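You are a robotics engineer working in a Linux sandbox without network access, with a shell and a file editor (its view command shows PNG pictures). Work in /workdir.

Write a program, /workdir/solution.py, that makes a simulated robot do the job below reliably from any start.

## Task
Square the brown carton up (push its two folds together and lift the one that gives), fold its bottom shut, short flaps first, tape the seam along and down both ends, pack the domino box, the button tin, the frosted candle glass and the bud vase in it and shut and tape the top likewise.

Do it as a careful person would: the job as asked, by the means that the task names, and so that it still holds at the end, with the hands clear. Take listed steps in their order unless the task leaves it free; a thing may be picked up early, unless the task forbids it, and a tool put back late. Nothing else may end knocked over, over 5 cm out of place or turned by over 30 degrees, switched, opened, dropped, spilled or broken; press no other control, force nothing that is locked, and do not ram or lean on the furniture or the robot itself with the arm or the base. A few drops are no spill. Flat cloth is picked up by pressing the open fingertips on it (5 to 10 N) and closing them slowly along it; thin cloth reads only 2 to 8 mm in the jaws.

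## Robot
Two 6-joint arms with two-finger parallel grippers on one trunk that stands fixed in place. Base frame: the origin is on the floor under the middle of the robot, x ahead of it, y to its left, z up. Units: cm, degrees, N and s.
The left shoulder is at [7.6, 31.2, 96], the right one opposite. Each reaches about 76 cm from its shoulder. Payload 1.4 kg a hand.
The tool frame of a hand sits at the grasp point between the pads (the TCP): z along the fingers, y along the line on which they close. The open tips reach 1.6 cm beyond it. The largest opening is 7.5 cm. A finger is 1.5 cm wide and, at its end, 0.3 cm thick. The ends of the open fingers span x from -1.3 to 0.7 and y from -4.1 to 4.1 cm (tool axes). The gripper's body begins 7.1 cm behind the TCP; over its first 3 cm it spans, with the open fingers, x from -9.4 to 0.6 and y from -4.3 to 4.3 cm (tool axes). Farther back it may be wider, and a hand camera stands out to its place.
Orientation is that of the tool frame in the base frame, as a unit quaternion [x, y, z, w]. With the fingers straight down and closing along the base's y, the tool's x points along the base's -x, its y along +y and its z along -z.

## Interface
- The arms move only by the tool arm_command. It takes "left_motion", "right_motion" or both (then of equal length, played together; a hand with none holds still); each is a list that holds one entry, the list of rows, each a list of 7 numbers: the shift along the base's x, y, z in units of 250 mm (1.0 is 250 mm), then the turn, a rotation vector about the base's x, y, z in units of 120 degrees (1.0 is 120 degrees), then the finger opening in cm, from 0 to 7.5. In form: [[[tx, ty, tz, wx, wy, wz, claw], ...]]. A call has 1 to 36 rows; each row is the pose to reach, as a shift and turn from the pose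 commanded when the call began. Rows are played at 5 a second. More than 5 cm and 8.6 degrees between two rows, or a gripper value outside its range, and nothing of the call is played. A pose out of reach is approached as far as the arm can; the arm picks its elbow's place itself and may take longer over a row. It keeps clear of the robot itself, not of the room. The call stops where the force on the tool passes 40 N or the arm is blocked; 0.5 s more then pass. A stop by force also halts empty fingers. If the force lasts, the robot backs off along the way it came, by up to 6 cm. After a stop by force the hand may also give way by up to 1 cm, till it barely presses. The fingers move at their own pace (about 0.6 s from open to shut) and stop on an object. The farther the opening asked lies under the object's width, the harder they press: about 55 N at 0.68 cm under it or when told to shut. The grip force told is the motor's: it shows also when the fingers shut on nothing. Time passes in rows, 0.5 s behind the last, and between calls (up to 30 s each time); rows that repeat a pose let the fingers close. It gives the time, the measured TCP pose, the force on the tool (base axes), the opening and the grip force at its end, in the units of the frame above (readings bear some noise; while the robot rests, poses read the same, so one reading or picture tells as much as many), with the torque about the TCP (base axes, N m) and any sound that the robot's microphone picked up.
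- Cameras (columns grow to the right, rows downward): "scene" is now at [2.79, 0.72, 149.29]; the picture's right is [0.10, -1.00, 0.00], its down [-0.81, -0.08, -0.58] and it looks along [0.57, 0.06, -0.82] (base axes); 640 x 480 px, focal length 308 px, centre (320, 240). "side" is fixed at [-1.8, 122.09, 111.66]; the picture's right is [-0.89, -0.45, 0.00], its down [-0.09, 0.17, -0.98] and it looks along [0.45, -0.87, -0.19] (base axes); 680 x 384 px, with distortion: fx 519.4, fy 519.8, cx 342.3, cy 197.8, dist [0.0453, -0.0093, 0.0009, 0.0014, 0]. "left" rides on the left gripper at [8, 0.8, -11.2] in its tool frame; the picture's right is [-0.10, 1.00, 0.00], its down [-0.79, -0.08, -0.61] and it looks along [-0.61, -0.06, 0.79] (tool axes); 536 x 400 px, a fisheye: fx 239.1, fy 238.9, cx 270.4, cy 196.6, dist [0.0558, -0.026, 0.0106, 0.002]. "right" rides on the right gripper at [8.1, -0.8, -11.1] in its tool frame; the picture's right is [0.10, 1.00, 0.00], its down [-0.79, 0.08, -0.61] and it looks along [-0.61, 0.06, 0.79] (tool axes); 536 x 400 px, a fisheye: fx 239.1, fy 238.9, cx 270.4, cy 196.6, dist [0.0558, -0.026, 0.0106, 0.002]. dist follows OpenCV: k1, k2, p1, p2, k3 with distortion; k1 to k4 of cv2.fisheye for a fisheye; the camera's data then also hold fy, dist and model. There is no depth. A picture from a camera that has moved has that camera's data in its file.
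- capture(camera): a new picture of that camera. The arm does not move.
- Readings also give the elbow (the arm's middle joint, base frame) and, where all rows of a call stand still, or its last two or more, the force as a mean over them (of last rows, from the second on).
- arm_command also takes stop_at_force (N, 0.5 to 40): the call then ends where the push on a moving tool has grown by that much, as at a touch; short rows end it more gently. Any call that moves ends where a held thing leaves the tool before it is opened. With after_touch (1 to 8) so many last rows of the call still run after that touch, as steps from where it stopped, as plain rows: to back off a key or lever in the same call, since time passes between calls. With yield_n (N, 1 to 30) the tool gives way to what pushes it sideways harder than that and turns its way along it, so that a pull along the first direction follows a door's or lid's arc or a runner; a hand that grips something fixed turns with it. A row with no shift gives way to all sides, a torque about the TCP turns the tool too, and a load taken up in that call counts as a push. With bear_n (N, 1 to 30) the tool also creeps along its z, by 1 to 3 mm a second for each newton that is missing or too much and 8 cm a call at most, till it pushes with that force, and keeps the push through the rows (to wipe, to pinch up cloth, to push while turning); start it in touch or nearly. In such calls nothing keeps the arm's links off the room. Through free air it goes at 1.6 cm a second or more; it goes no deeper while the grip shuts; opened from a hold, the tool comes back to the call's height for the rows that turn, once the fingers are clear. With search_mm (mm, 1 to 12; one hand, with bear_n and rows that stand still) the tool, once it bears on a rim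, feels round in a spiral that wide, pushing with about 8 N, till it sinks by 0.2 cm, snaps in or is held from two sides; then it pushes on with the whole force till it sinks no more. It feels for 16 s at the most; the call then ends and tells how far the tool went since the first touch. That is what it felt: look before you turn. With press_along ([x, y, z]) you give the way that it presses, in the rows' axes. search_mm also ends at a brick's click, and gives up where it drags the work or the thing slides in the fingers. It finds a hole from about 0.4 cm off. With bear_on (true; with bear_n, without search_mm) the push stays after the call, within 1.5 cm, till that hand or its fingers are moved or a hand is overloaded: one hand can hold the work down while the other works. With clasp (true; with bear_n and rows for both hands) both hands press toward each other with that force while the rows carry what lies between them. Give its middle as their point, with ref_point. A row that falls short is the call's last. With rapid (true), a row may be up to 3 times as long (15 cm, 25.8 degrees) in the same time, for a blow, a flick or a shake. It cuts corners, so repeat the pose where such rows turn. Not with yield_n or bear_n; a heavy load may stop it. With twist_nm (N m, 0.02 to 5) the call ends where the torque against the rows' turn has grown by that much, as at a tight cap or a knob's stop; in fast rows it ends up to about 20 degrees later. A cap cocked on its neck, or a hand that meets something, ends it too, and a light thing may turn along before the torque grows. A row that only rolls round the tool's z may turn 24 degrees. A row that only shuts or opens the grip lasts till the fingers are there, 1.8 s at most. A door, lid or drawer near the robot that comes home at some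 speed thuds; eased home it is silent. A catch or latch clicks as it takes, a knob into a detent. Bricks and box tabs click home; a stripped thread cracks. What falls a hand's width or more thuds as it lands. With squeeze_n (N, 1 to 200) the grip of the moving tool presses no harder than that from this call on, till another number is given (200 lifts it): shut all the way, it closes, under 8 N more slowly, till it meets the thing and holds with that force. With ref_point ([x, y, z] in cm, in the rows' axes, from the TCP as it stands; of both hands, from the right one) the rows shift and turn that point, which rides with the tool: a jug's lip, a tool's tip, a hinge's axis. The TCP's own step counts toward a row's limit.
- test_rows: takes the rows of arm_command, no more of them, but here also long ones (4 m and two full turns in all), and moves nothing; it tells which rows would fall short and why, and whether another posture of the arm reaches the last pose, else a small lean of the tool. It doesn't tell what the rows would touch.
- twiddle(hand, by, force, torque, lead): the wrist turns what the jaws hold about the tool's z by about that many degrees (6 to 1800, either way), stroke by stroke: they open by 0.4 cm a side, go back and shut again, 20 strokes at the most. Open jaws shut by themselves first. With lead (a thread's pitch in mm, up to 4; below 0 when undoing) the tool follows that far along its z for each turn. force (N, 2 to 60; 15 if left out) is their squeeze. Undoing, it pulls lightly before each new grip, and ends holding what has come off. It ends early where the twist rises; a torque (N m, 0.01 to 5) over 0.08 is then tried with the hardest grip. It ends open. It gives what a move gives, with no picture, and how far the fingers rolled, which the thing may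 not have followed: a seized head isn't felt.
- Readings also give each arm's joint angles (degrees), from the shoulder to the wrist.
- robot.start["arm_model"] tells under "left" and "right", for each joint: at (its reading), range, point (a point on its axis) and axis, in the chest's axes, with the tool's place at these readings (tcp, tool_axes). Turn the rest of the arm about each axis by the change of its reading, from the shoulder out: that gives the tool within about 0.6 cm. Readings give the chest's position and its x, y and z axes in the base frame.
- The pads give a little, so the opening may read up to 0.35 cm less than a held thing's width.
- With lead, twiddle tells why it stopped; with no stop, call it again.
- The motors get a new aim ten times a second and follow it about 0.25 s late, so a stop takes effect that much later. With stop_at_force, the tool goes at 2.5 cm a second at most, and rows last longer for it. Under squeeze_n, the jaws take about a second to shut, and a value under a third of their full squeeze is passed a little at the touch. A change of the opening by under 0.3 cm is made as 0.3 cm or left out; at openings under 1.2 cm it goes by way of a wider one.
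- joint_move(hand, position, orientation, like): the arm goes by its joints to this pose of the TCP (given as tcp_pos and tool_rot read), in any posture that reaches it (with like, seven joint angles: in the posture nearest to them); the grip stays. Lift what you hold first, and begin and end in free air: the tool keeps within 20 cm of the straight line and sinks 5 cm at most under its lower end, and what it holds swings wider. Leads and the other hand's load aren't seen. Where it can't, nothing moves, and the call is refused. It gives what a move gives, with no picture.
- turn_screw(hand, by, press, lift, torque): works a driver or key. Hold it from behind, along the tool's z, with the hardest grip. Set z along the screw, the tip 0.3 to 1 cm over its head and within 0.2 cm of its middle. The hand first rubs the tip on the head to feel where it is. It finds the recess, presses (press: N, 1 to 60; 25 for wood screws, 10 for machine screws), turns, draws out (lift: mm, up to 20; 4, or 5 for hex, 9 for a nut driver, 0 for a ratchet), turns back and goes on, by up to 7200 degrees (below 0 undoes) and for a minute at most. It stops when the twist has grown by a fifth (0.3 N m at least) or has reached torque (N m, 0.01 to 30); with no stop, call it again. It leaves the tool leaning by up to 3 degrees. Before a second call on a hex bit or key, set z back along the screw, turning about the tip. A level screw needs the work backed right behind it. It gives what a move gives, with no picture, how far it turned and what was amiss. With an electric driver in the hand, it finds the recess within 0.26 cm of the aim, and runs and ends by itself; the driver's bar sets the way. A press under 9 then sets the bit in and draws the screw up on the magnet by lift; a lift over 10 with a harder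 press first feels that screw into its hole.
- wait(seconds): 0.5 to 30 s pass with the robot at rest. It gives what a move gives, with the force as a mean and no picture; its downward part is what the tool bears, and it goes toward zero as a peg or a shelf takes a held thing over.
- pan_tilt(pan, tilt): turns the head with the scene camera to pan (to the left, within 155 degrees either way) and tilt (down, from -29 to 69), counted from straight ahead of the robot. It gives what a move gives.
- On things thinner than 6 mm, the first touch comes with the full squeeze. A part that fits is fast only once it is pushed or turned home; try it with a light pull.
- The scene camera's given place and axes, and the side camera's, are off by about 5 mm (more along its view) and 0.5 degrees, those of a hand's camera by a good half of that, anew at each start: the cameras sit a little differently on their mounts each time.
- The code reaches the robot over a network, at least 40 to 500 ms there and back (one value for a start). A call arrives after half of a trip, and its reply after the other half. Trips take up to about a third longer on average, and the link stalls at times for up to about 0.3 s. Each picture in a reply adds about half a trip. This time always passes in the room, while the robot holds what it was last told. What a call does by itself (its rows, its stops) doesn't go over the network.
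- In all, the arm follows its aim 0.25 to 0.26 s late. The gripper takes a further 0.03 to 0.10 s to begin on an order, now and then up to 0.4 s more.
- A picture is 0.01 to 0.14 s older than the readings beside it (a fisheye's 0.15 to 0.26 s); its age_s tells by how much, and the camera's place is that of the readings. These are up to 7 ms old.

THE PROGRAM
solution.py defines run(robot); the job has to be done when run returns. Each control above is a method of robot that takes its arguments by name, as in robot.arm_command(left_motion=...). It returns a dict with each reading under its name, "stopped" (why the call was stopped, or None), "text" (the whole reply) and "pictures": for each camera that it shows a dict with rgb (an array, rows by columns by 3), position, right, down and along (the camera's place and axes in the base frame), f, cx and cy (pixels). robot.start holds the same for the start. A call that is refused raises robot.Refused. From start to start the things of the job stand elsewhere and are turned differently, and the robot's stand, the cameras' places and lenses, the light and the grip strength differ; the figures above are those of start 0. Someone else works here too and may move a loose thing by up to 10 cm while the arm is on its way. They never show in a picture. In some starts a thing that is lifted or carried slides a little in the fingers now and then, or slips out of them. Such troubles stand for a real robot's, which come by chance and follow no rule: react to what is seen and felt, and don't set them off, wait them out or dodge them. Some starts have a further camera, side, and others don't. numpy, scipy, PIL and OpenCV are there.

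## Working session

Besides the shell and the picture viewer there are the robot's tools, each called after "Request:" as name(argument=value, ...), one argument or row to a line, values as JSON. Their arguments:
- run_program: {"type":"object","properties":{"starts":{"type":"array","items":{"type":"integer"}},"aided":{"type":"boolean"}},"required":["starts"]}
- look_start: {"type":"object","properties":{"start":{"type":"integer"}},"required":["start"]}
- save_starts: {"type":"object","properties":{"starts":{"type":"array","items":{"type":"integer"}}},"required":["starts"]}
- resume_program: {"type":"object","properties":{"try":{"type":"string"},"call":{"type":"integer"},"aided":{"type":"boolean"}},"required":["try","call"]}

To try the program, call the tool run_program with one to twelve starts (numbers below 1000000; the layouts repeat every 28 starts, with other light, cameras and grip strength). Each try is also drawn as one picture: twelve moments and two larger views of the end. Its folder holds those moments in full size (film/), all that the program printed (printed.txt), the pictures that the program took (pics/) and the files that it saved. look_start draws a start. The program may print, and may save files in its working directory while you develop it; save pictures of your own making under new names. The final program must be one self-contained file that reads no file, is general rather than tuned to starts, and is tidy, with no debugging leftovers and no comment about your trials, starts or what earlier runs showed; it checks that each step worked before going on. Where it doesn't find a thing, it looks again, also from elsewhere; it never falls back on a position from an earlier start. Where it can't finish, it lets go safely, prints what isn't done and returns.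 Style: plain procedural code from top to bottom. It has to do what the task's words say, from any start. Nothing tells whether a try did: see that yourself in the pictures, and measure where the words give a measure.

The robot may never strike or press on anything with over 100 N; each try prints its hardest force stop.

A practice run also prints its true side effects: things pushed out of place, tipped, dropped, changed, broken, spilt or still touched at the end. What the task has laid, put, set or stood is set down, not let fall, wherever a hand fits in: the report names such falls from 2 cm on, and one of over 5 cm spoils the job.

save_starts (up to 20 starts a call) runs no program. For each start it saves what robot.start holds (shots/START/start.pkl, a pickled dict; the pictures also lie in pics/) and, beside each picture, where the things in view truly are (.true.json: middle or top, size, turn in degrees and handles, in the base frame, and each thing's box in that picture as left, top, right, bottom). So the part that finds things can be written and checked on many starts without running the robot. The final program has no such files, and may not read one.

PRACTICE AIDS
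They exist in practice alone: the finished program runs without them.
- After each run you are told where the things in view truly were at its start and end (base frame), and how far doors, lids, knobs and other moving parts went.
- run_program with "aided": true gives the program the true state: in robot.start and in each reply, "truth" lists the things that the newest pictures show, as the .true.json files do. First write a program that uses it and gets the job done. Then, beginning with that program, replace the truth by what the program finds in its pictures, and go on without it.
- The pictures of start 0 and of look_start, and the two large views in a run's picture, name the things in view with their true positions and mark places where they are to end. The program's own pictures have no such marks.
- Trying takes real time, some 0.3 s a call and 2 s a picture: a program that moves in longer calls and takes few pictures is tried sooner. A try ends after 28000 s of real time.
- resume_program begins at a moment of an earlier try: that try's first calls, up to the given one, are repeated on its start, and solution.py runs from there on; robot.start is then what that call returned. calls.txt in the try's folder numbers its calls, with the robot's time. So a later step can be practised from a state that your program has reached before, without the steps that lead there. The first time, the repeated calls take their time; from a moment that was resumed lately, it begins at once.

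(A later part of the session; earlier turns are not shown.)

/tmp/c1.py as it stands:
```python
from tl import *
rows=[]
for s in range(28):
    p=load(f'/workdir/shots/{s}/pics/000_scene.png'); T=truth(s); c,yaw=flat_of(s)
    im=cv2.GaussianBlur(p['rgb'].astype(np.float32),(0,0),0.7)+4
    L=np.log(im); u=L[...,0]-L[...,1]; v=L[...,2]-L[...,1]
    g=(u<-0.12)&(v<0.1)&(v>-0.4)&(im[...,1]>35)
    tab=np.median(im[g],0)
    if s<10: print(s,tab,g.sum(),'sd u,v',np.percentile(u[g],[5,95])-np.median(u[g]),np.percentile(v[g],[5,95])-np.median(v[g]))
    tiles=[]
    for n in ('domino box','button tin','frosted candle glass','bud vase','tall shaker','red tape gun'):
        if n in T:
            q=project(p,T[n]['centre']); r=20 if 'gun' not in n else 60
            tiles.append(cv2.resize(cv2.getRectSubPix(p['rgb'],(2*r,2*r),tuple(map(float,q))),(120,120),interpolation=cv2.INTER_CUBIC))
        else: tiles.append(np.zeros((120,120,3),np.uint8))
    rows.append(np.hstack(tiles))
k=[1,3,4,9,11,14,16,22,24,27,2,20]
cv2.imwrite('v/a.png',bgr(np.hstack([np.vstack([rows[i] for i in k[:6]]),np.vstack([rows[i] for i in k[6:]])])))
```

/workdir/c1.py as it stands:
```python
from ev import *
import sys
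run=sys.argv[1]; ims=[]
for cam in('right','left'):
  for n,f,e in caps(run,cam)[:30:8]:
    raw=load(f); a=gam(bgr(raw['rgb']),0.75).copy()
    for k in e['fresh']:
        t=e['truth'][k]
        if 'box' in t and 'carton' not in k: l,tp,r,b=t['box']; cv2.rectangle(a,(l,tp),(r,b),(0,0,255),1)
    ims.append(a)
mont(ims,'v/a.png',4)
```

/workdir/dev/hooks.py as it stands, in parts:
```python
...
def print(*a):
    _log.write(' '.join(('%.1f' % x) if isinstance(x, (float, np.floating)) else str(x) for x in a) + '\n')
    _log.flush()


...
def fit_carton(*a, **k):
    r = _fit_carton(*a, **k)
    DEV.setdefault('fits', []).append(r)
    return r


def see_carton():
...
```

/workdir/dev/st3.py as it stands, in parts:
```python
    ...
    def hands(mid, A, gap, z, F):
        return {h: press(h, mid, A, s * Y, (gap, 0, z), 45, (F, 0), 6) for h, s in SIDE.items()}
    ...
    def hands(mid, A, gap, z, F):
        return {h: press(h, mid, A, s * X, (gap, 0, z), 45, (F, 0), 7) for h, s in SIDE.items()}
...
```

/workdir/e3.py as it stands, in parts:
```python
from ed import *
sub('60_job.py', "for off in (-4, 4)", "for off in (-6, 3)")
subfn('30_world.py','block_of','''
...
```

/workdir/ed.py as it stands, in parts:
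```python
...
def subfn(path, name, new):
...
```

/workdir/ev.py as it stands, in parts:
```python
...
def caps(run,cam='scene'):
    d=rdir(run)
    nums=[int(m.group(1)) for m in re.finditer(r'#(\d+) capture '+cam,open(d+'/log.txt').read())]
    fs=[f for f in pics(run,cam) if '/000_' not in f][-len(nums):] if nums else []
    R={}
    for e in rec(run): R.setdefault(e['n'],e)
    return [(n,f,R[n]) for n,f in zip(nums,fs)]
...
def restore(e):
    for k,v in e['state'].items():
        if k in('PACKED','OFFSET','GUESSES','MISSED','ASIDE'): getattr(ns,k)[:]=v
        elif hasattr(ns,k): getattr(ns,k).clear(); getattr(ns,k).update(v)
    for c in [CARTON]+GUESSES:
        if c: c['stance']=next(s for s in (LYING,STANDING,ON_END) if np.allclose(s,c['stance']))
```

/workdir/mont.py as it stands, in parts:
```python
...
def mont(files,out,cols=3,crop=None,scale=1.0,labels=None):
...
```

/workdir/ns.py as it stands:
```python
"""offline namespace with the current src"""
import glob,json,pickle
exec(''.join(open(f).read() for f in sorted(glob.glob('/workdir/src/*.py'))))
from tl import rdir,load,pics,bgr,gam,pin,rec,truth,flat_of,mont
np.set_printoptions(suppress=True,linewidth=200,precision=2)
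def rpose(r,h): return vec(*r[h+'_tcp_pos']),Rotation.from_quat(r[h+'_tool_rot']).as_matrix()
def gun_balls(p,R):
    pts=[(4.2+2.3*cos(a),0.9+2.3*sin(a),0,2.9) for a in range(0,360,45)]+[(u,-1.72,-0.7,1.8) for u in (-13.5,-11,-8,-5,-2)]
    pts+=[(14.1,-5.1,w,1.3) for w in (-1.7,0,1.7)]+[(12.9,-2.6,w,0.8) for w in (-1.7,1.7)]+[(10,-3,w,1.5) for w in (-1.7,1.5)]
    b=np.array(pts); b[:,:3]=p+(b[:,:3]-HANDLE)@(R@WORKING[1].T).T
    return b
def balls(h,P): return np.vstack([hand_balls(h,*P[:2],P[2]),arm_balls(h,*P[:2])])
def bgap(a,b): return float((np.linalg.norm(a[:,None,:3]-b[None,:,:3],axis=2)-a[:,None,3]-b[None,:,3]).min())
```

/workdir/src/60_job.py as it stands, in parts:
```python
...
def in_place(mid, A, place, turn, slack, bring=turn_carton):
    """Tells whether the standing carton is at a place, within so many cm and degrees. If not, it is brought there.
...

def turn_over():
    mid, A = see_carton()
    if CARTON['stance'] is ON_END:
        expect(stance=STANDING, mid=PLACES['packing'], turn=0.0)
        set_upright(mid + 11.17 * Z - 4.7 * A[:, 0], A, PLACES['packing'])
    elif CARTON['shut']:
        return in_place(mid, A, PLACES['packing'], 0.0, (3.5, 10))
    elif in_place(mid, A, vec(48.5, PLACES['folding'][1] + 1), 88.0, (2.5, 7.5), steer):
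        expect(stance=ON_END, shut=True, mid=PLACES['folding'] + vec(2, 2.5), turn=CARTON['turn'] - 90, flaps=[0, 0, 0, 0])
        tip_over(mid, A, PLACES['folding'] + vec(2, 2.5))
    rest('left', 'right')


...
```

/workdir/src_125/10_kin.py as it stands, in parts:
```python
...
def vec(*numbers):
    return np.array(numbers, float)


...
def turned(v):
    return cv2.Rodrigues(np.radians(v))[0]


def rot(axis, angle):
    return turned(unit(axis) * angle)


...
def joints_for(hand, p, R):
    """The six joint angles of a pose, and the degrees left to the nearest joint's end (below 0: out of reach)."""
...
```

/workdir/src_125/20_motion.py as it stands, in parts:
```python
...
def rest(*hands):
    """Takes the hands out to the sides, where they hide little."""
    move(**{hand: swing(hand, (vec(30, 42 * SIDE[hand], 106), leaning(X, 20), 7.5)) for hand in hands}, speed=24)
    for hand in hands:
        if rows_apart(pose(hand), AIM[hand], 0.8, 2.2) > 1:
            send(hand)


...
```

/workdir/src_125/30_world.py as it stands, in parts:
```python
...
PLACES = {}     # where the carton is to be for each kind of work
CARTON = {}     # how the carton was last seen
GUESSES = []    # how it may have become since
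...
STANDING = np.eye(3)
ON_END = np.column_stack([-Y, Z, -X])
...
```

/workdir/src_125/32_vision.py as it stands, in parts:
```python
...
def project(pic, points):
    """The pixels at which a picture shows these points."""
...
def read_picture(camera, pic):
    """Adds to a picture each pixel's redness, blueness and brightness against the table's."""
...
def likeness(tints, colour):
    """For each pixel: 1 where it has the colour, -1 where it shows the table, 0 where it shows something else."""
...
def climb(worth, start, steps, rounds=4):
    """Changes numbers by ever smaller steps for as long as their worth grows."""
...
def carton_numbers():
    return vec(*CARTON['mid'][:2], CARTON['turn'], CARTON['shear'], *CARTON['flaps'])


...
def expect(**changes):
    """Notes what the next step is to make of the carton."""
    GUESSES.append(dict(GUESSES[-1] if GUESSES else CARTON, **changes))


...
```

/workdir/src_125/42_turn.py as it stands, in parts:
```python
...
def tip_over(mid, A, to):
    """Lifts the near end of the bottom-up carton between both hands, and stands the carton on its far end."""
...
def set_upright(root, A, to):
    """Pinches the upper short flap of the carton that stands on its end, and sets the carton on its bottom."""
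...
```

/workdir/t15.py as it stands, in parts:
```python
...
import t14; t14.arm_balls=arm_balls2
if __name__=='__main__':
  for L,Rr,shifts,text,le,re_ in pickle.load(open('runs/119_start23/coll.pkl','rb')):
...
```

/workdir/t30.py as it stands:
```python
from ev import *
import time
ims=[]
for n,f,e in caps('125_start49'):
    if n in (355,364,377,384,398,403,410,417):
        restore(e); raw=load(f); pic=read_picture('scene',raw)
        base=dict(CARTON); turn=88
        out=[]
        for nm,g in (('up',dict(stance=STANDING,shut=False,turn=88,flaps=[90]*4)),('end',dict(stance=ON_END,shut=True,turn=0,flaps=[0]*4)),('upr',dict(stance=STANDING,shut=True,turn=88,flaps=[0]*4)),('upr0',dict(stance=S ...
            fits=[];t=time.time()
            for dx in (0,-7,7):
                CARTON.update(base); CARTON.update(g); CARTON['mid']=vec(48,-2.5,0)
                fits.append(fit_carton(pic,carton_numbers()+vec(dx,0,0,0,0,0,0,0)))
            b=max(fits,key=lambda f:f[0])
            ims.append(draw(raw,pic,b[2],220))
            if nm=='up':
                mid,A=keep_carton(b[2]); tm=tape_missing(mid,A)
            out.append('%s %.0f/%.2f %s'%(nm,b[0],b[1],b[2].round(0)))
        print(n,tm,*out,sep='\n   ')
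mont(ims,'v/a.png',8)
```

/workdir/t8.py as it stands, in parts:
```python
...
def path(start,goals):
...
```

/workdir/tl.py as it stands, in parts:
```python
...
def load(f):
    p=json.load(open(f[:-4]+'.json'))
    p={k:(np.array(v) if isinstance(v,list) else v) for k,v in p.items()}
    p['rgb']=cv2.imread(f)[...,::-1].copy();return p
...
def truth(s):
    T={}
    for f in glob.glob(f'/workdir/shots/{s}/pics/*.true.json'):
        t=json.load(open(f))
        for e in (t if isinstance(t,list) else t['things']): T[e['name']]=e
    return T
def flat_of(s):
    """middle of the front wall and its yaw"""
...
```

```bash
cd /workdir && sed -i "s/mid,A=keep_carton(b\[2\]); tm=tape_missing(mid,A)/ns.picture=lambda c: pic; mid,A=keep_carton(b[2]); tm=tape_missing(mid,A)/" t30.py && time ./py t30.py
```

```text
tape 8888899965555555555555555555555555655555555555555
355
   20.0
   up 4317/0.83 [ 54.  -1.  92.  -2.  88.  86. 102.  90.]
   end 5179/0.94 [57. -2.  0. -2.  0.  0.  0.  0.]
   upr 4615/0.52 [60. -2. 91. -2. -6. -2.  2. 22.]
   upr0 3786/0.35 [ 56.  -4.   6.  -2. -33.   0.   4.  34.]
tape 5555555699888888889965555555555555555555555555566
364
   18.0
   up 4468/0.31 [55. -2. 92. -2. 92. 90. 90. 90.]
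   end 5564/0.94 [52. -2. -0. -2.  0.  0.  0.  0.]
   upr 4956/0.53 [55. -2. 91. -2. -5. -3.  0. 25.]
   upr0 4157/0.26 [ 52.  -4.   0.  -2. -26.   0.  14.  11.]
tape 5555555555555555555555555555555555555555555555555
377
   24.5
   up 5402/0.96 [44.  1. 91. -2. 92. 90. 89. 90.]
   end 5012/0.80 [46.  1. -4. -2.  0.  0.  0.  0.]
   upr 5924/0.98 [44.  2. 91. -2.  2.  0.  1.  2.]
   upr0 5937/0.96 [44.  1. 89. -2. -2. 22.  2.  0.]
tape 5555555555555555555555555555555555555555555455554
384
   24.5
   up 5279/0.95 [48. -2. 86. -2. 82. 76. 90. 90.]
   end 5160/0.60 [51. -2. -3. -2.  0.  0.  0.  0.]
   upr 5680/0.97 [ 48.  -2.  87.  -2.   2.   2.   0. -16.]
   upr0 3795/0.61 [ 50.  -5.   2.  -2. -38. -32.  32.  14.]
tape 5555555555555555555555569988888888899887777777777
398
   11.5
   up 5142/0.99 [59. -3. 90. -2. 90. 84. 98. 90.]
   end 5306/0.96 [60. -3. -0. -2.  0.  0.  0.  0.]
   upr 5140/0.99 [59. -3. 91. -2. -2. -4.  0. -3.]
   upr0 3905/0.32 [ 61.  -5.  14.  -2. -12. -12.   2.  20.]
tape 5555555555555555555555579988888888899887777777777
403
   11.5
   up 5083/0.99 [59. -4. 89. -2. 89. 84. 98. 90.]
   end 5286/0.96 [60. -4. -1. -2.  0.  0.  0.  0.]
   upr 5061/0.98 [60. -4. 88. -2. -6.  0.  0. -3.]
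   upr0 3804/0.34 [ 60.  -6.  14.  -2. -18.  -4.   4.  20.]
tape 5555555555555555555555556988887888889987777777778
410
   12.0
   up 5556/0.84 [51. -3. 84. -2. 90. 90. 98. 90.]
   end 5903/0.97 [52. -3. -7. -2.  0.  0.  0.  0.]
   upr 5712/0.98 [51. -3. 84. -2. -7. -2. 39.  3.]
   upr0 4385/0.38 [ 51.  -3.  -6.  -2. -32.   0.  14.   6.]
tape 5555555555555555555555555998888888888997777888887
417
   12.5
   up 5742/0.82 [49. -1. 89. -2. 90. 90. 98. 90.]
   end 6173/0.98 [50. -1. -1. -2.  0.  0.  0.  0.]
   upr 5927/0.97 [50. -2. 87. -2. -9.  0. 34.  0.]
   upr0 4516/0.40 [ 50.  -2.  -2.  -2. -26.  -9.  15.   8.]
real	0m22.879s
user	0m22.537s
sys	0m0.119s
```

```bash
cd /workdir && cat > e_tmp.py <<'EOF'
from ed import *
subfn('60_job.py','turn_over','''
def expect_tumble(mid):
    """Notes the ways in which the carton may come to stand if it slips from the hands."""
    ways = ((STANDING, False, 88.0), (ON_END, True, 0.0), (STANDING, True, 88.0), (STANDING, True, 0.0))
    for ahead, (stance, shut, turn) in itertools.product((-4, 3, 10), ways):
        expect(stance=stance, shut=shut, mid=mid + ahead * X, turn=turn, flaps=[0 if shut else 90] * 4)


def turn_over():
    mid, A = see_carton()
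    if CARTON['stance'] is ON_END:
        expect(stance=STANDING, mid=PLACES['packing'], turn=0.0)
        expect_tumble(mid)
        set_upright(mid + 11.17 * Z - 4.7 * A[:, 0], A, PLACES['packing'])
    elif CARTON['shut']:
        return in_place(mid, A, PLACES['packing'], 0.0, (3.5, 10))
    elif in_place(mid, A, vec(48.5, PLACES['folding'][1] + 1), 88.0, (2.5, 7.5), steer):
        expect(stance=ON_END, shut=True, mid=PLACES['folding'] + vec(2, 2.5), turn=CARTON['turn'] - 90, flaps=[0, 0, 0, 0])
        expect_tumble(mid)
        tip_over(mid, A, PLACES['folding'] + vec(2, 2.5))
    rest('left', 'right')
''')
EOF
python e_tmp.py; cat > t31.py <<'EOF'
from ev import *
import sys,os,re
from multiprocessing import Pool
def one(d):
    run=os.path.basename(d); out=[]
    log=open(d+'/log.txt').read()
    ns_=[int(m.group(1))+1 for m in re.finditer(r'MARK 14 turn_over  (\d+)',log)]
    for n,f,e in caps(run):
        if n in ns_:
            restore(e); raw=load(f); pic=read_picture('scene',raw); ns.picture=lambda c: pic
            if not GUESSES: continue
            ns.expect_tumble(vec(*CARTON['mid']))
            fits=[]
            for g in GUESSES+[dict(CARTON)]:
                CARTON.update(g); fits.append((*fit_carton(pic,carton_numbers()),g))
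            best={}
            for v,s,num,g in fits:
                k='end' if g['stance'] is ON_END else 'upr' if g['shut'] else 'bot'
                if k not in best or v>best[k][0]: best[k]=(v,s,num)
            T=e['truth']; z=T['brown carton']['centre'][2]
            o=sorted(best.items(),key=lambda kv:-kv[1][0])
            out.append('%s %d z=%.0f '%(run,n,z)+' '.join('%s %.0f/%.2f'%(k,v[0],v[1]) for k,v in o)+' '+str(o[0][1][2][:3].round(0)))
    return out
with Pool(8) as p:
    for o in p.map(one,sorted(glob.glob('runs/125_*')+glob.glob('runs/121_*'))):
        for l in o: print(l)
EOF
nproc; time ./py t31.py
```

```text
2
121_start11 306 z=87 bot 7425/0.99 upr 7334/0.99 end 6706/0.90 [49. -2. 88.]
121_start11 320 z=85 end 7801/0.96 upr 6937/0.52 bot 6498/0.10 [45. -2. -4.]
121_start11 331 z=79 upr 9031/0.99 bot 7889/0.99 end 6958/0.15 [43. -3. -1.]
121_start20 370 z=87 bot 4087/0.99 upr 4046/0.99 end 3595/0.87 [49. -3. 87.]
121_start20 383 z=85 end 4459/0.94 upr 4133/0.52 bot 3385/0.51 [40. -1. -3.]
121_start20 389 z=79 upr 4280/0.95 bot 4035/0.94 end 3814/0.84 [ 44.   6. -69.]
121_start20 397 z=79 upr 4879/0.98 end 2882/0.98 bot 2674/0.98 [43. -6.  0.]
121_start25 321 z=87 upr 5510/0.98 bot 5442/0.94 end 4794/0.86 [48. -3. 89.]
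121_start25 334 z=85 end 5755/0.89 upr 5400/0.58 bot 4823/0.35 [44. -1.  3.]
121_start25 345 z=79 upr 6652/0.97 bot 6178/0.92 end 5524/0.28 [43. -4.  2.]
121_start28 335 z=87 bot 4817/1.00 upr 4766/0.99 end 4381/0.91 [48. -3. 85.]
121_start28 348 z=85 end 5098/0.88 upr 4658/0.60 bot 4299/0.25 [44. -1. -3.]
121_start28 359 z=79 upr 5866/0.99 bot 5540/0.97 end 4764/0.22 [ 43.  -4. 175.]
121_start3 307 z=87 bot 5608/0.99 upr 5509/0.98 end 5224/0.92 [48. -2. 86.]
121_start3 320 z=85 end 5960/0.97 upr 5521/0.48 bot 5250/0.31 [44. -2. -3.]
121_start3 331 z=79 upr 6668/0.99 bot 5055/0.25 end 4924/-0.13 [43. -4.  0.]
121_start32 330 z=87 bot 4130/1.00 upr 4089/0.99 end 3818/0.87 [48. -3. 87.]
121_start32 343 z=85 end 4399/0.98 upr 3920/0.53 bot 3784/0.24 [45. -1. -3.]
121_start32 354 z=79 upr 4947/0.99 bot 4748/0.99 end 4118/0.22 [44. -4. -2.]
121_start35 303 z=87 bot 5730/0.98 upr 5703/0.98 end 5075/0.82 [48. -5. 88.]
121_start35 317 z=85 end 5911/0.95 upr 5609/0.96 bot 5223/0.35 [44. -3. -1.]
121_start35 328 z=79 upr 6741/0.89 bot 6310/0.86 end 5582/0.35 [44. -6.  2.]
121_start36 316 z=87 bot 5273/1.00 upr 5176/0.98 end 4702/0.84 [49. -2. 89.]
121_start36 329 z=85 end 5571/0.95 upr 4962/0.50 bot 4552/-0.01 [44. -1. -2.]
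121_start36 340 z=79 upr 6289/0.91 bot 5840/0.89 end 4859/-0.03 [43. -4.  1.]
121_start49 321 z=87 bot 5960/0.99 upr 5917/0.98 end 5469/0.89 [49. -2. 87.]
121_start49 334 z=85 end 5412/0.94 upr 4940/0.82 bot 4250/0.31 [55. -2. -7.]
121_start49 345 z=79 upr 7286/0.99 end 5720/-0.29 bot 4683/0.23 [43. -4.  1.]
121_start50 305 z=87 bot 3924/0.99 upr 3884/0.98 end 3653/0.92 [49. -2. 87.]
121_start50 318 z=85 end 4282/0.96 upr 3851/0.52 bot 3581/0.18 [42. -1. -4.]
121_start50 329 z=79 upr 4802/0.98 bot 4567/0.98 end 3925/0.17 [42. -3.  0.]
121_start54 473 z=87 bot 5230/0.88 upr 5170/0.87 end 4892/0.93 [48. -2. 87.]
121_start54 487 z=85 end 5483/0.82 upr 5050/0.51 bot 4623/0.18 [44. -1. -2.]
121_start54 498 z=79 upr 6277/0.90 bot 5918/0.86 end 5132/-0.11 [44. -4. -1.]
121_start6 303 z=87 bot 5752/0.93 upr 5676/0.96 end 5077/0.83 [48. -2. 88.]
121_start6 316 z=85 end 6152/0.93 upr 5581/0.60 bot 5162/0.11 [43. -1. -5.]
121_start6 327 z=79 upr 6802/0.99 bot 6381/0.97 end 5360/0.04 [44. -4. -1.]
125_start20 364 z=87 bot 4093/0.98 upr 4058/0.98 end 3589/0.86 [49. -3. 88.]
125_start20 377 z=85 end 4463/0.93 upr 4070/0.59 bot 3751/0.33 [41. -1. -1.]
125_start20 383 z=85 end 4582/0.94 upr 4415/0.76 bot 3838/0.16 [39. -1.  1.]
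125_start20 394 z=79 upr 4869/0.98 bot 4614/0.95 end 3840/-0.13 [43. -3.  0.]
125_start21 388 z=87 bot 5485/0.99 upr 5412/0.99 end 5045/0.92 [49. -2. 87.]
125_start21 401 z=85 end 5021/0.98 upr 4377/0.53 bot 4174/0.21 [56. -1.  3.]
125_start21 412 z=79 upr 6834/0.99 end 5669/-0.03 bot 4929/-0.26 [42. -4.  2.]
125_start22 382 z=87 upr 5692/0.97 bot 5688/0.96 end 5202/0.86 [48. -3. 88.]
125_start22 395 z=85 end 5588/0.91 upr 5262/0.40 bot 5145/0.37 [42. -1.  1.]
125_start22 406 z=79 upr 6791/0.98 bot 6335/0.93 end 4809/-0.16 [43. -3. -2.]
125_start25 299 z=87 upr 5492/0.98 bot 5462/0.96 end 4772/0.83 [48. -3. 88.]
125_start25 313 z=85 end 5820/0.92 upr 5414/0.56 bot 4868/0.66 [43. -1.  2.]
125_start25 324 z=79 upr 6648/0.98 bot 6195/0.94 end 5527/0.27 [42. -5.  3.]
125_start26 309 z=87 bot 4064/0.89 upr 4031/0.89 end 3743/0.92 [48. -2. 87.]
125_start26 322 z=85 end 4372/0.85 upr 3909/0.41 bot 3587/0.08 [44. -1. -2.]
125_start26 333 z=79 upr 4981/0.91 bot 4779/0.89 end 4087/-0.07 [44. -4.  0.]
125_start37 315 z=87 bot 7317/0.99 upr 7205/0.99 end 6596/0.90 [48. -3. 87.]
125_start37 328 z=85 end 7960/0.96 upr 6897/0.43 bot 6639/0.06 [44. -1. -4.]
125_start37 339 z=79 upr 9003/0.99 bot 8535/0.99 end 6890/-0.38 [ 43.  -4. 177.]
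125_start4 414 z=85 end 5337/0.97 upr 4818/0.45 bot 4569/0.17 [45. -1. -8.]
125_start4 425 z=79 upr 6032/0.99 bot 5776/0.98 end 4979/0.18 [44. -4. -0.]
125_start41 273 z=87 bot 5626/0.97 upr 5618/0.98 end 4891/0.85 [48. -2. 86.]
125_start41 286 z=85 end 5942/0.94 upr 5473/0.52 bot 5115/0.44 [43. -1. -3.]
125_start41 297 z=79 upr 6895/0.95 bot 5995/0.93 end 5452/0.29 [42. -4.  4.]
125_start43 488 z=87 bot 4706/1.00 upr 4653/0.99 end 4296/0.91 [49. -2. 89.]
125_start43 501 z=85 end 5064/0.93 upr 4646/0.49 bot 4379/0.15 [41. -1. -0.]
125_start43 512 z=79 upr 5668/0.98 bot 5365/0.97 end 4299/-0.31 [42. -3.  3.]
125_start49 340 z=87 bot 5982/0.98 upr 5939/0.98 end 5511/0.89 [49. -2. 88.]
125_start49 355 z=85 end 5184/0.94 upr 4735/0.58 bot 4469/0.88 [57. -2.  0.]
125_start49 364 z=85 end 5571/0.94 upr 4936/0.60 bot 4669/0.82 [52. -2.  0.]
125_start49 377 z=79 upr 5944/0.96 bot 5401/0.96 end 5091/0.86 [44.  1. 89.]
125_start49 384 z=79 upr 5708/0.97 bot 5300/0.94 end 5148/0.59 [48. -2. 86.]
125_start49 398 z=85 end 5289/0.96 upr 5146/0.99 bot 5141/0.99 [60. -3.  2.]
125_start49 403 z=85 end 5288/0.96 bot 5089/0.99 upr 5066/0.98 [60. -4.  1.]
125_start49 410 z=85 end 5886/0.96 upr 5701/0.98 bot 5553/0.84 [52. -3. -5.]
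125_start49 417 z=85 end 6181/0.98 upr 5947/0.98 bot 5757/0.86 [50. -2. -1.]
125_start49 430 z=87 bot 6446/0.97 upr 6424/0.99 end 5830/0.87 [42.  1. 79.]
125_start54 304 z=87 bot 5257/0.88 upr 5196/0.90 end 4892/0.91 [48. -2. 87.]
125_start54 317 z=85 end 5697/0.85 upr 5028/0.44 bot 4629/-0.00 [45. -1. -4.]
125_start54 328 z=79 upr 6460/0.91 bot 6161/0.89 end 5201/-0.09 [44. -4. -0.]
real	2m37.954s
user	4m43.221s
sys	0m1.086s
```

```bash
cd /workdir && cat > e_tmp.py <<'EOF'
from ed import *
subfn('60_job.py','expect_tumble','')
subfn('60_job.py','turn_over','''
def turn_over():
    """Stands the carton on its end, and from there on its bottom. If it slips from the hands, it lands farther off."""
    mid, A = see_carton()
    if CARTON['stance'] is ON_END:
        expect(stance=STANDING, mid=PLACES['packing'], turn=0.0)
        expect(turn=-60.0)
        set_upright(mid + 11.17 * Z - 4.7 * A[:, 0], A, PLACES['packing'])
    elif CARTON['shut']:
        return in_place(mid, A, PLACES['packing'], 0.0, (3.5, 10))
    elif in_place(mid, A, vec(48.5, PLACES['folding'][1] + 1), 88.0, (2.5, 7.5), steer):
        end = PLACES['folding'] + vec(2, 2.5)
        for ahead in (50, 57, end[0]):
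            expect(stance=ON_END, shut=True, mid=vec(ahead, end[1]), turn=CARTON['turn'] - 90, flaps=[0, 0, 0, 0])
        tip_over(mid, A, end)
    rest('left', 'right')
''')
EOF
python e_tmp.py; for r in runs/12[15]_*; do echo -n "$r: "; grep -A1 'IN turn_over' $r/log.txt | grep -v '^--' | cut -c1-90 | tr '\n' '|' | cut -c1-260; echo; done
```

```text
runs/121_start11: IN turn_over:1691 tip_over:1130 go:1121|Trouble: stopped in row 5 (left hand): the held thing left the tool; the commanded pose is|

runs/121_start20: IN turn_over:1686|Trouble: a flap was missed|

runs/121_start25: 
runs/121_start28: 
runs/121_start3: 
runs/121_start32: 
runs/121_start35: IN turn_over:1691 tip_over:1130 go:1121|Trouble: stopped in row 6 (right hand): the held thing left the tool; the commanded pose i|

runs/121_start36: 
runs/121_start49: 
runs/121_start50: 
runs/121_start54: IN turn_over:1691 tip_over:1130 go:1121|Trouble: stopped in row 4 (left hand): the held thing left the tool; the commanded pose is|

runs/121_start6: 
runs/125_start20: IN turn_over:1735|Trouble: a flap was missed|

runs/125_start21: 
runs/125_start22: 
runs/125_start25: IN turn_over:1740 tip_over:1165 go:1156|Trouble: stopped in row 6 (right hand): the held thing left the tool; the commanded pose i|

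runs/125_start26: 
runs/125_start37: 
runs/125_start4: 
runs/125_start41: 
runs/125_start43: 
runs/125_start47: 
runs/125_start49: IN turn_over:1740 tip_over:1165 go:1156|Trouble: stopped in row 1 (right hand): the held thing left the tool; the commanded pose i|IN turn_over:1740 tip_over:1165 go:1156|Trouble: stopped in row 6 (right hand): the held thing left the tool; the commanded pose 

runs/125_start54: 
```

```bash
cd /workdir && cat > c2.py <<'EOF'
from ev import *
T=truth(19)
for k,t in T.items(): print(k,{a:b for a,b in t.items() if a not in('name','box')})
n,f,e=caps('126_start47','right')[3]
p=load(f); print({k:v for k,v in p.items() if k!='rgb'}); print({k:v for k,v in e['r'].items() if k not in('text','truth')})
EOF
./py c2.py | cut -c1-330; ./py c1.py 126_start47
```

```text
brown carton {'centre': [49.5, -4.5, 74.2], 'size': [22.0, 10.1, 0.4], 'yaw': -90.0, 'tilt': 0, 'foot_top_z': [74.0, 74.3]}
domino box {'centre': [53.4, 31.6, 75.7], 'size': [11.0, 5.0, 3.4], 'yaw': -55.0, 'tilt': 0, 'foot_top_z': [74.0, 77.4]}
brown carton inside {'top': [45.0, -4.5, 81.8], 'size': [20.8, 13.8], 'yaw': -90.0}
button tin {'centre': [66.3, 23.3, 75.7], 'size': [8.5, 5.2, 3.4], 'yaw': 60.0, 'tilt': 0, 'foot_top_z': [74.0, 77.4]}
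frosted candle glass {'centre': [68.0, -36.0, 77.2], 'size': [5.4, 5.3, 6.4], 'yaw': 98.0, 'tilt': 0, 'foot_top_z': [74.0, 80.4]}
bud vase {'centre': [66.4, -12.7, 77.6], 'size': [4.8, 4.7, 7.2], 'yaw': -132.0, 'tilt': 0, 'foot_top_z': [74.0, 81.2]}
tall shaker {'centre': [46.5, 16.0, 78.7], 'size': [7.6, 3.9, 9.5], 'yaw': -81.0, 'tilt': 0, 'foot_top_z': [74.0, 83.5]}
brown carton back bottom flap {'centre': [40.6, -19.5, 75.1], 'handles': [[37.6, -23.1, 75.1]], 'moves': 'turns', 'axis': [0.0, -1.0, 0.0], 'pivot': [44.4, -19.5, 75.1], 'now': 0.0, 'shut_open': [90.0, 0.0]}
short shaker {'centre': [42.5, 30.0, 76.7], 'size': [6.0, 3.9, 5.5], 'yaw': -101.0, 'tilt': 0, 'foot_top_z': [74.0, 79.5]}
brown carton left bottom flap {'centre': [41.0, -1.0, 74.8], 'handles': [[38.0, -3.4, 74.9]], 'moves': 'turns', 'axis': [0.0, -1.0, 0.03], 'pivot': [44.8, -1.0, 74.8], 'now': 0.0, 'shut_open': [90.0, 0.0]}
brown carton front bottom flap {'centre': [40.6, -4.5, 74.2], 'handles': [[37.6, -0.9, 74.2]], 'moves': 'turns', 'axis': [0.0, 1.0, 0.0], 'pivot': [44.4, -4.5, 74.2], 'now': 0.0, 'shut_open': [90.0, 0.0]}
brown carton back wall {'centre': [49.5, -19.5, 75.1], 'moves': 'turns', 'axis': [-1.0, 0.0, 0.0], 'pivot': [49.5, -30.5, 74.9], 'now': 178.0, 'shut_open': [90.0, 0.0]}
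brown carton left wall {'centre': [49.5, -1.0, 74.8], 'moves': 'turns', 'axis': [-1.0, 0.0, 0.0], 'pivot': [49.5, -8.5, 74.9], 'now': 2.0, 'shut_open': [90.0, 0.0]}
brown carton back top flap {'centre': [58.4, -19.5, 75.1], 'handles': [[61.4, -19.5, 75.1]], 'moves': 'turns', 'axis': [0.0, 1.0, 0.0], 'pivot': [54.6, -19.5, 75.1], 'now': 0.0, 'shut_open': [90.0, 0.0]}
brown carton left top flap {'centre': [58.0, -1.0, 74.8], 'handles': [[61.0, -1.0, 74.8]], 'moves': 'turns', 'axis': [0.0, 1.0, -0.03], 'pivot': [54.2, -1.0, 74.8], 'now': 0.0, 'shut_open': [90.0, 0.0]}
brown carton front top flap {'centre': [58.4, -4.5, 74.2], 'handles': [[61.4, -4.5, 74.2]], 'moves': 'turns', 'axis': [0.0, -1.0, 0.0], 'pivot': [54.6, -4.5, 74.2], 'now': 0.0, 'shut_open': [90.0, 0.0]}
{'position': array([ 32.37,  -1.36, 105.18]), 'right': array([0.12, 0.99, 0.07]), 'down': array([ 0.45, -0.12,  0.89]), 'along': array([ 0.89, -0.08, -0.46]), 'f': 239.1, 'cx': 270.4, 'cy': 196.6, 'fy': 238.9, 'dist': array([ 0.06, -0.03,  0.01,  0.  ]), 'model': 'fisheye', 'age_s': 0.207}
{'stopped': None, 'time': 23.5, 'left_tcp_pos': [30.22, 42.13, 106.53], 'left_tool_rot': [0.0, 0.983, 0.004, 0.183], 'left_force': [-0.2, 0.3, -1.1], 'left_mean force': [0.31, 0.71, -0.59], 'left_moment': [0.05, 0.07, -0.05], 'left_gripper_width': 7.5, 'left_gripper_force': 0.1, 'left_joint angles': [-28.2, -6.2, 0.0, 90.6, 76.6
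```

View /workdir/v/a.png

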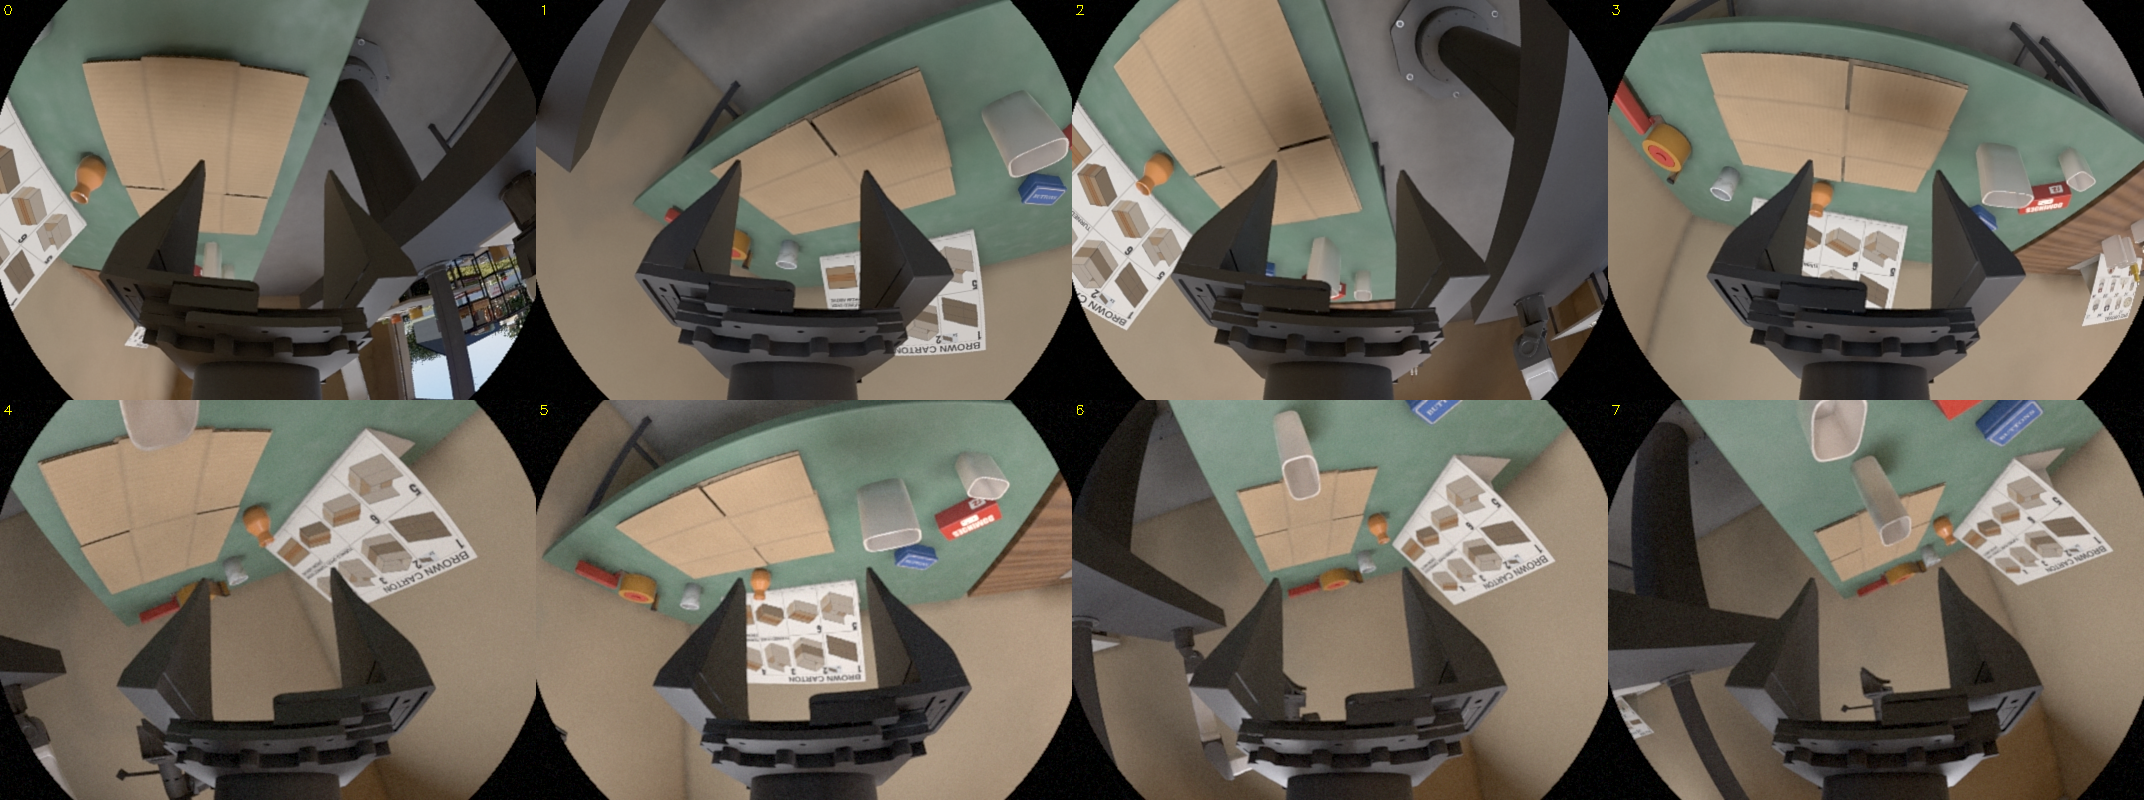

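```bash
cd /workdir && cat > c3.py <<'EOF'
from ev import *
import sys
from scipy.optimize import least_squares
def model(s):
    c,yaw=flat_of(s%28); B=rot(Z,yaw); c=vec(*c[:2],0)
    E=[]  # (a,b,out,ztop)
    def seg(p,q,out,zt):
        for f in np.linspace(0.06,0.94,max(3,int(np.linalg.norm(np.subtract(p,q))/1.0))):
            E.append((c+B@vec(*(np.add(p,f*np.subtract(q,p))),0),B@vec(*out,0),zt))
    for sg in(1,-1):
        seg((11,12.6*sg),(26,12.6*sg),(0,sg),75.3); seg((4,12.6*sg),(11,12.6*sg),(0,sg),75.3)
    seg((26.15,-4.5),(26.15,4.5),(1,0),75.3); seg((-11.15,-4.5),(-11.15,4.5),(-1,0),74.75)
    for sg in(1,-1):
        seg((25.8,5.5*sg),(25.8,12*sg),(1,0),75.3); seg((-10.8,5.5*sg),(-10.8,12*sg),(-1,0),74.75)
        seg((-10.8,12.4*sg),(3.5,12.4*sg),(0,sg),74.7)
    poly=c+np.array([(a,b,74.7) for a in np.linspace(-11,26,20) for b in np.linspace(-12.5,12.5,14)])@B.T
    T=truth(s%28); d=round((T['tall shaker']['centre'][0]-31.5)/5)*5; e=round((T['tall shaker']['centre'][1]-26)/5)*5
    return E,poly,d,e,T
def moved(pic,x):
    return dict(pic,position=pic['position']+x[:3],axes=turned(x[3:]+1e-9)@pic['axes'])
def samp(im,px):
    px=px.astype(np.float32); sh=px.shape[:-1]; px=px.reshape(-1,1,2) if px.ndim==2 else px
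    return cv2.remap(im,px[...,0],px[...,1],cv2.INTER_LINEAR,borderValue=0).reshape(sh)
def solve(pic,free,M,near):
    E,poly,d,e,T=M
    t=pic['tints']; card=(likeness(t,'card')*free).astype(np.float32)
    green=(np.clip((0.11-t[...,0])/0.06,-1,1)*(np.abs(t[...,1])<0.3)*(t[...,2]>-1.3)).astype(np.float32)
    P=np.array([a for a,_,_ in E]); O=np.array([o for _,o,_ in E]); ZT=np.array([z for *_,z in E])
    ring=np.vstack([P+k*O+74*Z for k in(1.5,3)])
    cb=cv2.GaussianBlur(card,(0,0),4)
    def worth(r):
        v=moved(pic,vec(0,0,0,*r)); return samp(cb,project(v,poly)).mean()-samp(cb,project(v,ring)).mean()
    r,_=max((climb(worth,vec(*s0),vec(3,3,3)) for s0 in [(0,0,0),(6,0,0),(-6,0,0),(0,6,0),(0,-6,0),(0,0,6),(0,0,-6)]),key=lambda f:f[1])
    x=vec(0,0,0,*r)
    tab=[(vec(near,y,74),-X) for y in np.arange(-58+e,56+e,2.0)]+[(vec(xx,58+e,74),Y) for xx in np.arange(near+2,near+40,2.0)]*0
    for L in(22,14,9,6,4,3):
        v=moved(pic,x); cam=v['position']
        Q=P+Z*np.where(((cam-P)*O).sum(1)>0,74.05,ZT)[:,None]
        Q=np.vstack([Q]+[a for a,_ in tab]); OO=np.vstack([O]+[o for _,o in tab]); istab=np.arange(len(Q))>=len(P)
        q=project(v,Q); tan=project(v,Q+0.2*np.cross(OO,Z))-q; nr=np.stack([tan[:,1],-tan[:,0]],1); nr/=np.linalg.norm(nr,axis=1)[:,None]
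        nr*=np.sign(((project(v,Q+0.2*OO)-q)*nr).sum(1))[:,None]*np.where(istab,-1,1)[:,None]   # toward green
        ss=np.arange(-L-4,L+4.01,0.5); px=q[:,None]+ss[None,:,None]*nr[:,None]
        g=samp(green,px); fr=samp(free.astype(np.float32),px); cd=samp(card,px)
        obs=[];idx=[]
        for i in range(len(Q)):
            if (Q[i]-cam)@v['axes'][:,2]/np.linalg.norm(Q[i]-cam)<0.4 or (istab[i] and cam[0]<near+1): continue
            k=np.nonzero((g[i,8:-9]<0)&(g[i,9:-8]>=0))[0]+8
            k=[j for j in k if fr[i,j-8:j+8].min()>0.9 and g[i,j+3:j+8].mean()>0.5 and g[i,j-7:j-2].mean()<-0.3 and (istab[i] or cd[i,max(j-24,0):j].max()>0.4)]
            if k:
                j=min(k,key=lambda j:abs(ss[j])); s_=ss[j]+0.5*(-g[i,j])/(g[i,j+1]-g[i,j]); obs.append(q[i]+(s_-0.6)*nr[i]); idx.append(i)
        if len(idx)<25: return None
        obs=np.array(obs)
        def res(x): return np.concatenate([((project(moved(pic,x),Q[idx])-obs)*nr[idx]).sum(1)*np.where(istab[idx],0.6,1),x[:3]*0.15])
        sol=least_squares(res,x,loss='cauchy',f_scale=max(L/5,0.7)); x=sol.x
    J=sol.jac; cov=np.linalg.inv(J.T@J)
    return x,cov,np.median(np.abs(sol.fun[:-3])),len(idx),Q[idx],istab[idx].sum()
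if __name__=='__main__':
  out={}
  for run in sys.argv[1:]:
    s=int(run.split('start')[1]); M=model(s); ims=[]
    for cam in('right','left'):
        C=caps(run,cam); raws=[load(f) for _,f,_ in C]
        med=np.percentile([r['rgb'].mean(2) for r in raws],80,axis=0); free=~ndimage.binary_dilation(med<0.55*np.median(med),iterations=4)
        for k,((n,f,e),raw) in enumerate(zip(C,raws)):
            pic=read_picture(cam,raw); r=solve(pic,free,M,20+M[2])
            if r is None: print(run,cam,n,'none'); continue
            x,cov,err,cnt,Q,nt=r
            p,R=rpose(e['r'],cam); dR=turned(x[3:]); tcp=pic['position']+x[:3]+dR@(p-pic['position'])
            out[run,cam,n]=dict(x=x,cov=cov,err=err,cnt=cnt,p=p,R=R,cam=pic['position'],axes=pic['axes'],q=joints_for(cam,p,R)[0],heading=e['state']['HEADING'][cam])
            if k<7: print(run,cam,n,'x',x,'sd',np.sqrt(np.diag(cov)).round(1),'err %.2f'%err,cnt,nt,'tcp',tcp-p)
            if k%8==0:
                a=gam(bgr(raw['rgb']),0.75).copy()
                for u in project(moved(pic,x),Q): cv2.circle(a,tuple(np.round(u).astype(int).tolist()),1,(0,0,255),-1)
                ims.append(a)
    mont(ims,'v/a.png',4)
  pickle.dump(out,open('cal126.pkl','wb'))
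EOF
time ./py c3.py 126_start47
```

```text
126_start47 right 6 x [ 1.64  0.1  -0.37 -1.    6.62  1.37] sd [0.3 0.1 0.2 0.3 0.6 0.1] err 0.16 88 0 tcp [ 0.39 -0.1  -0.32]
126_start47 right 9 x [ 1.05 -0.38 -0.24 -1.23  4.52  0.83] sd [0.2 0.3 0.3 0.4 0.4 0.2] err 0.28 97 0 tcp [ 0.22 -0.47 -0.94]
126_start47 right 12 x [-2.32 -0.99  1.19 -5.42  1.37  0.09] sd [8.8 3.6 4.4 3.6 9.4 4.6] err 0.13 53 0 tcp [-2.48 -1.56  0.19]
126_start47 right 15 x [ 1.3  -0.85 -0.4  -4.69  4.05  1.57] sd [0.3 0.4 0.2 0.4 0.4 0.3] err 0.20 81 0 tcp [ 0.83 -1.1  -1.14]
126_start47 right 18 x [ 1.3   0.17  0.43 -1.99  5.16  1.54] sd [0.2 0.3 0.5 0.4 0.6 0.3] err 0.22 84 0 tcp [ 0.19 -0.03 -0.35]
126_start47 right 21 x [ 0.97  1.   -0.64 -3.98  3.5   0.97] sd [0.4 0.5 0.3 0.4 0.6 0.2] err 0.14 78 0 tcp [ 0.19  0.26 -1.15]
126_start47 right 24 x [ 0.5   0.05 -0.8  -3.13  3.45  0.03] sd [0.1 0.3 0.3 0.4 0.4 0.3] err 0.43 96 0 tcp [ 0.16 -0.25 -1.81]
126_start47 left 97 x [-0.23 -0.52 -0.6  -2.27 -1.62  0.91] sd [0.2 0.1 0.2 0.2 0.3 0.2] err 0.22 113 7 tcp [ 0.02 -0.51  0.05]
126_start47 left 100 x [ 0.48 -0.27 -0.87 -1.96 -0.89  0.71] sd [0.2 0.1 0.3 0.3 0.4 0.2] err 0.18 106 0 tcp [ 0.69 -0.37 -0.41]
126_start47 left 103 x [ 0.22 -0.16 -1.16 -2.41 -1.05  1.23] sd [0.2 0.1 0.4 0.3 0.4 0.2] err 0.20 96 0 tcp [ 0.59 -0.44 -0.67]
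126_start47 left 106 x [ 0.2  -0.46  0.4  -2.81 -0.42  1.44] sd [0.1 0.3 0.4 0.3 0.4 0.4] err 0.24 84 0 tcp [ 0.13 -0.47  0.26]
126_start47 left 109 x [ 1.97 -1.22 -1.62 -1.39 -1.85 -0.29] sd [0.3 0.2 0.3 0.2 0.4 0.2] err 0.45 96 12 tcp [ 2.04 -1.35 -1.16]
126_start47 left 112 x [ 0.13 -0.5  -1.21 -1.94 -1.99  1.  ] sd [0.3 0.1 0.3 0.2 0.4 0.2] err 0.19 101 2 tcp [ 0.51 -0.57 -0.62]
126_start47 left 115 x [-0.86 -1.46 -0.29 -0.9  -0.96  1.13] sd [0.2 0.7 0.4 0.7 0.3 0.5] err 0.30 77 0 tcp [-0.67 -1.38 -0.08]
real	0m8.009s
user	0m7.313s
sys	0m0.305s
```

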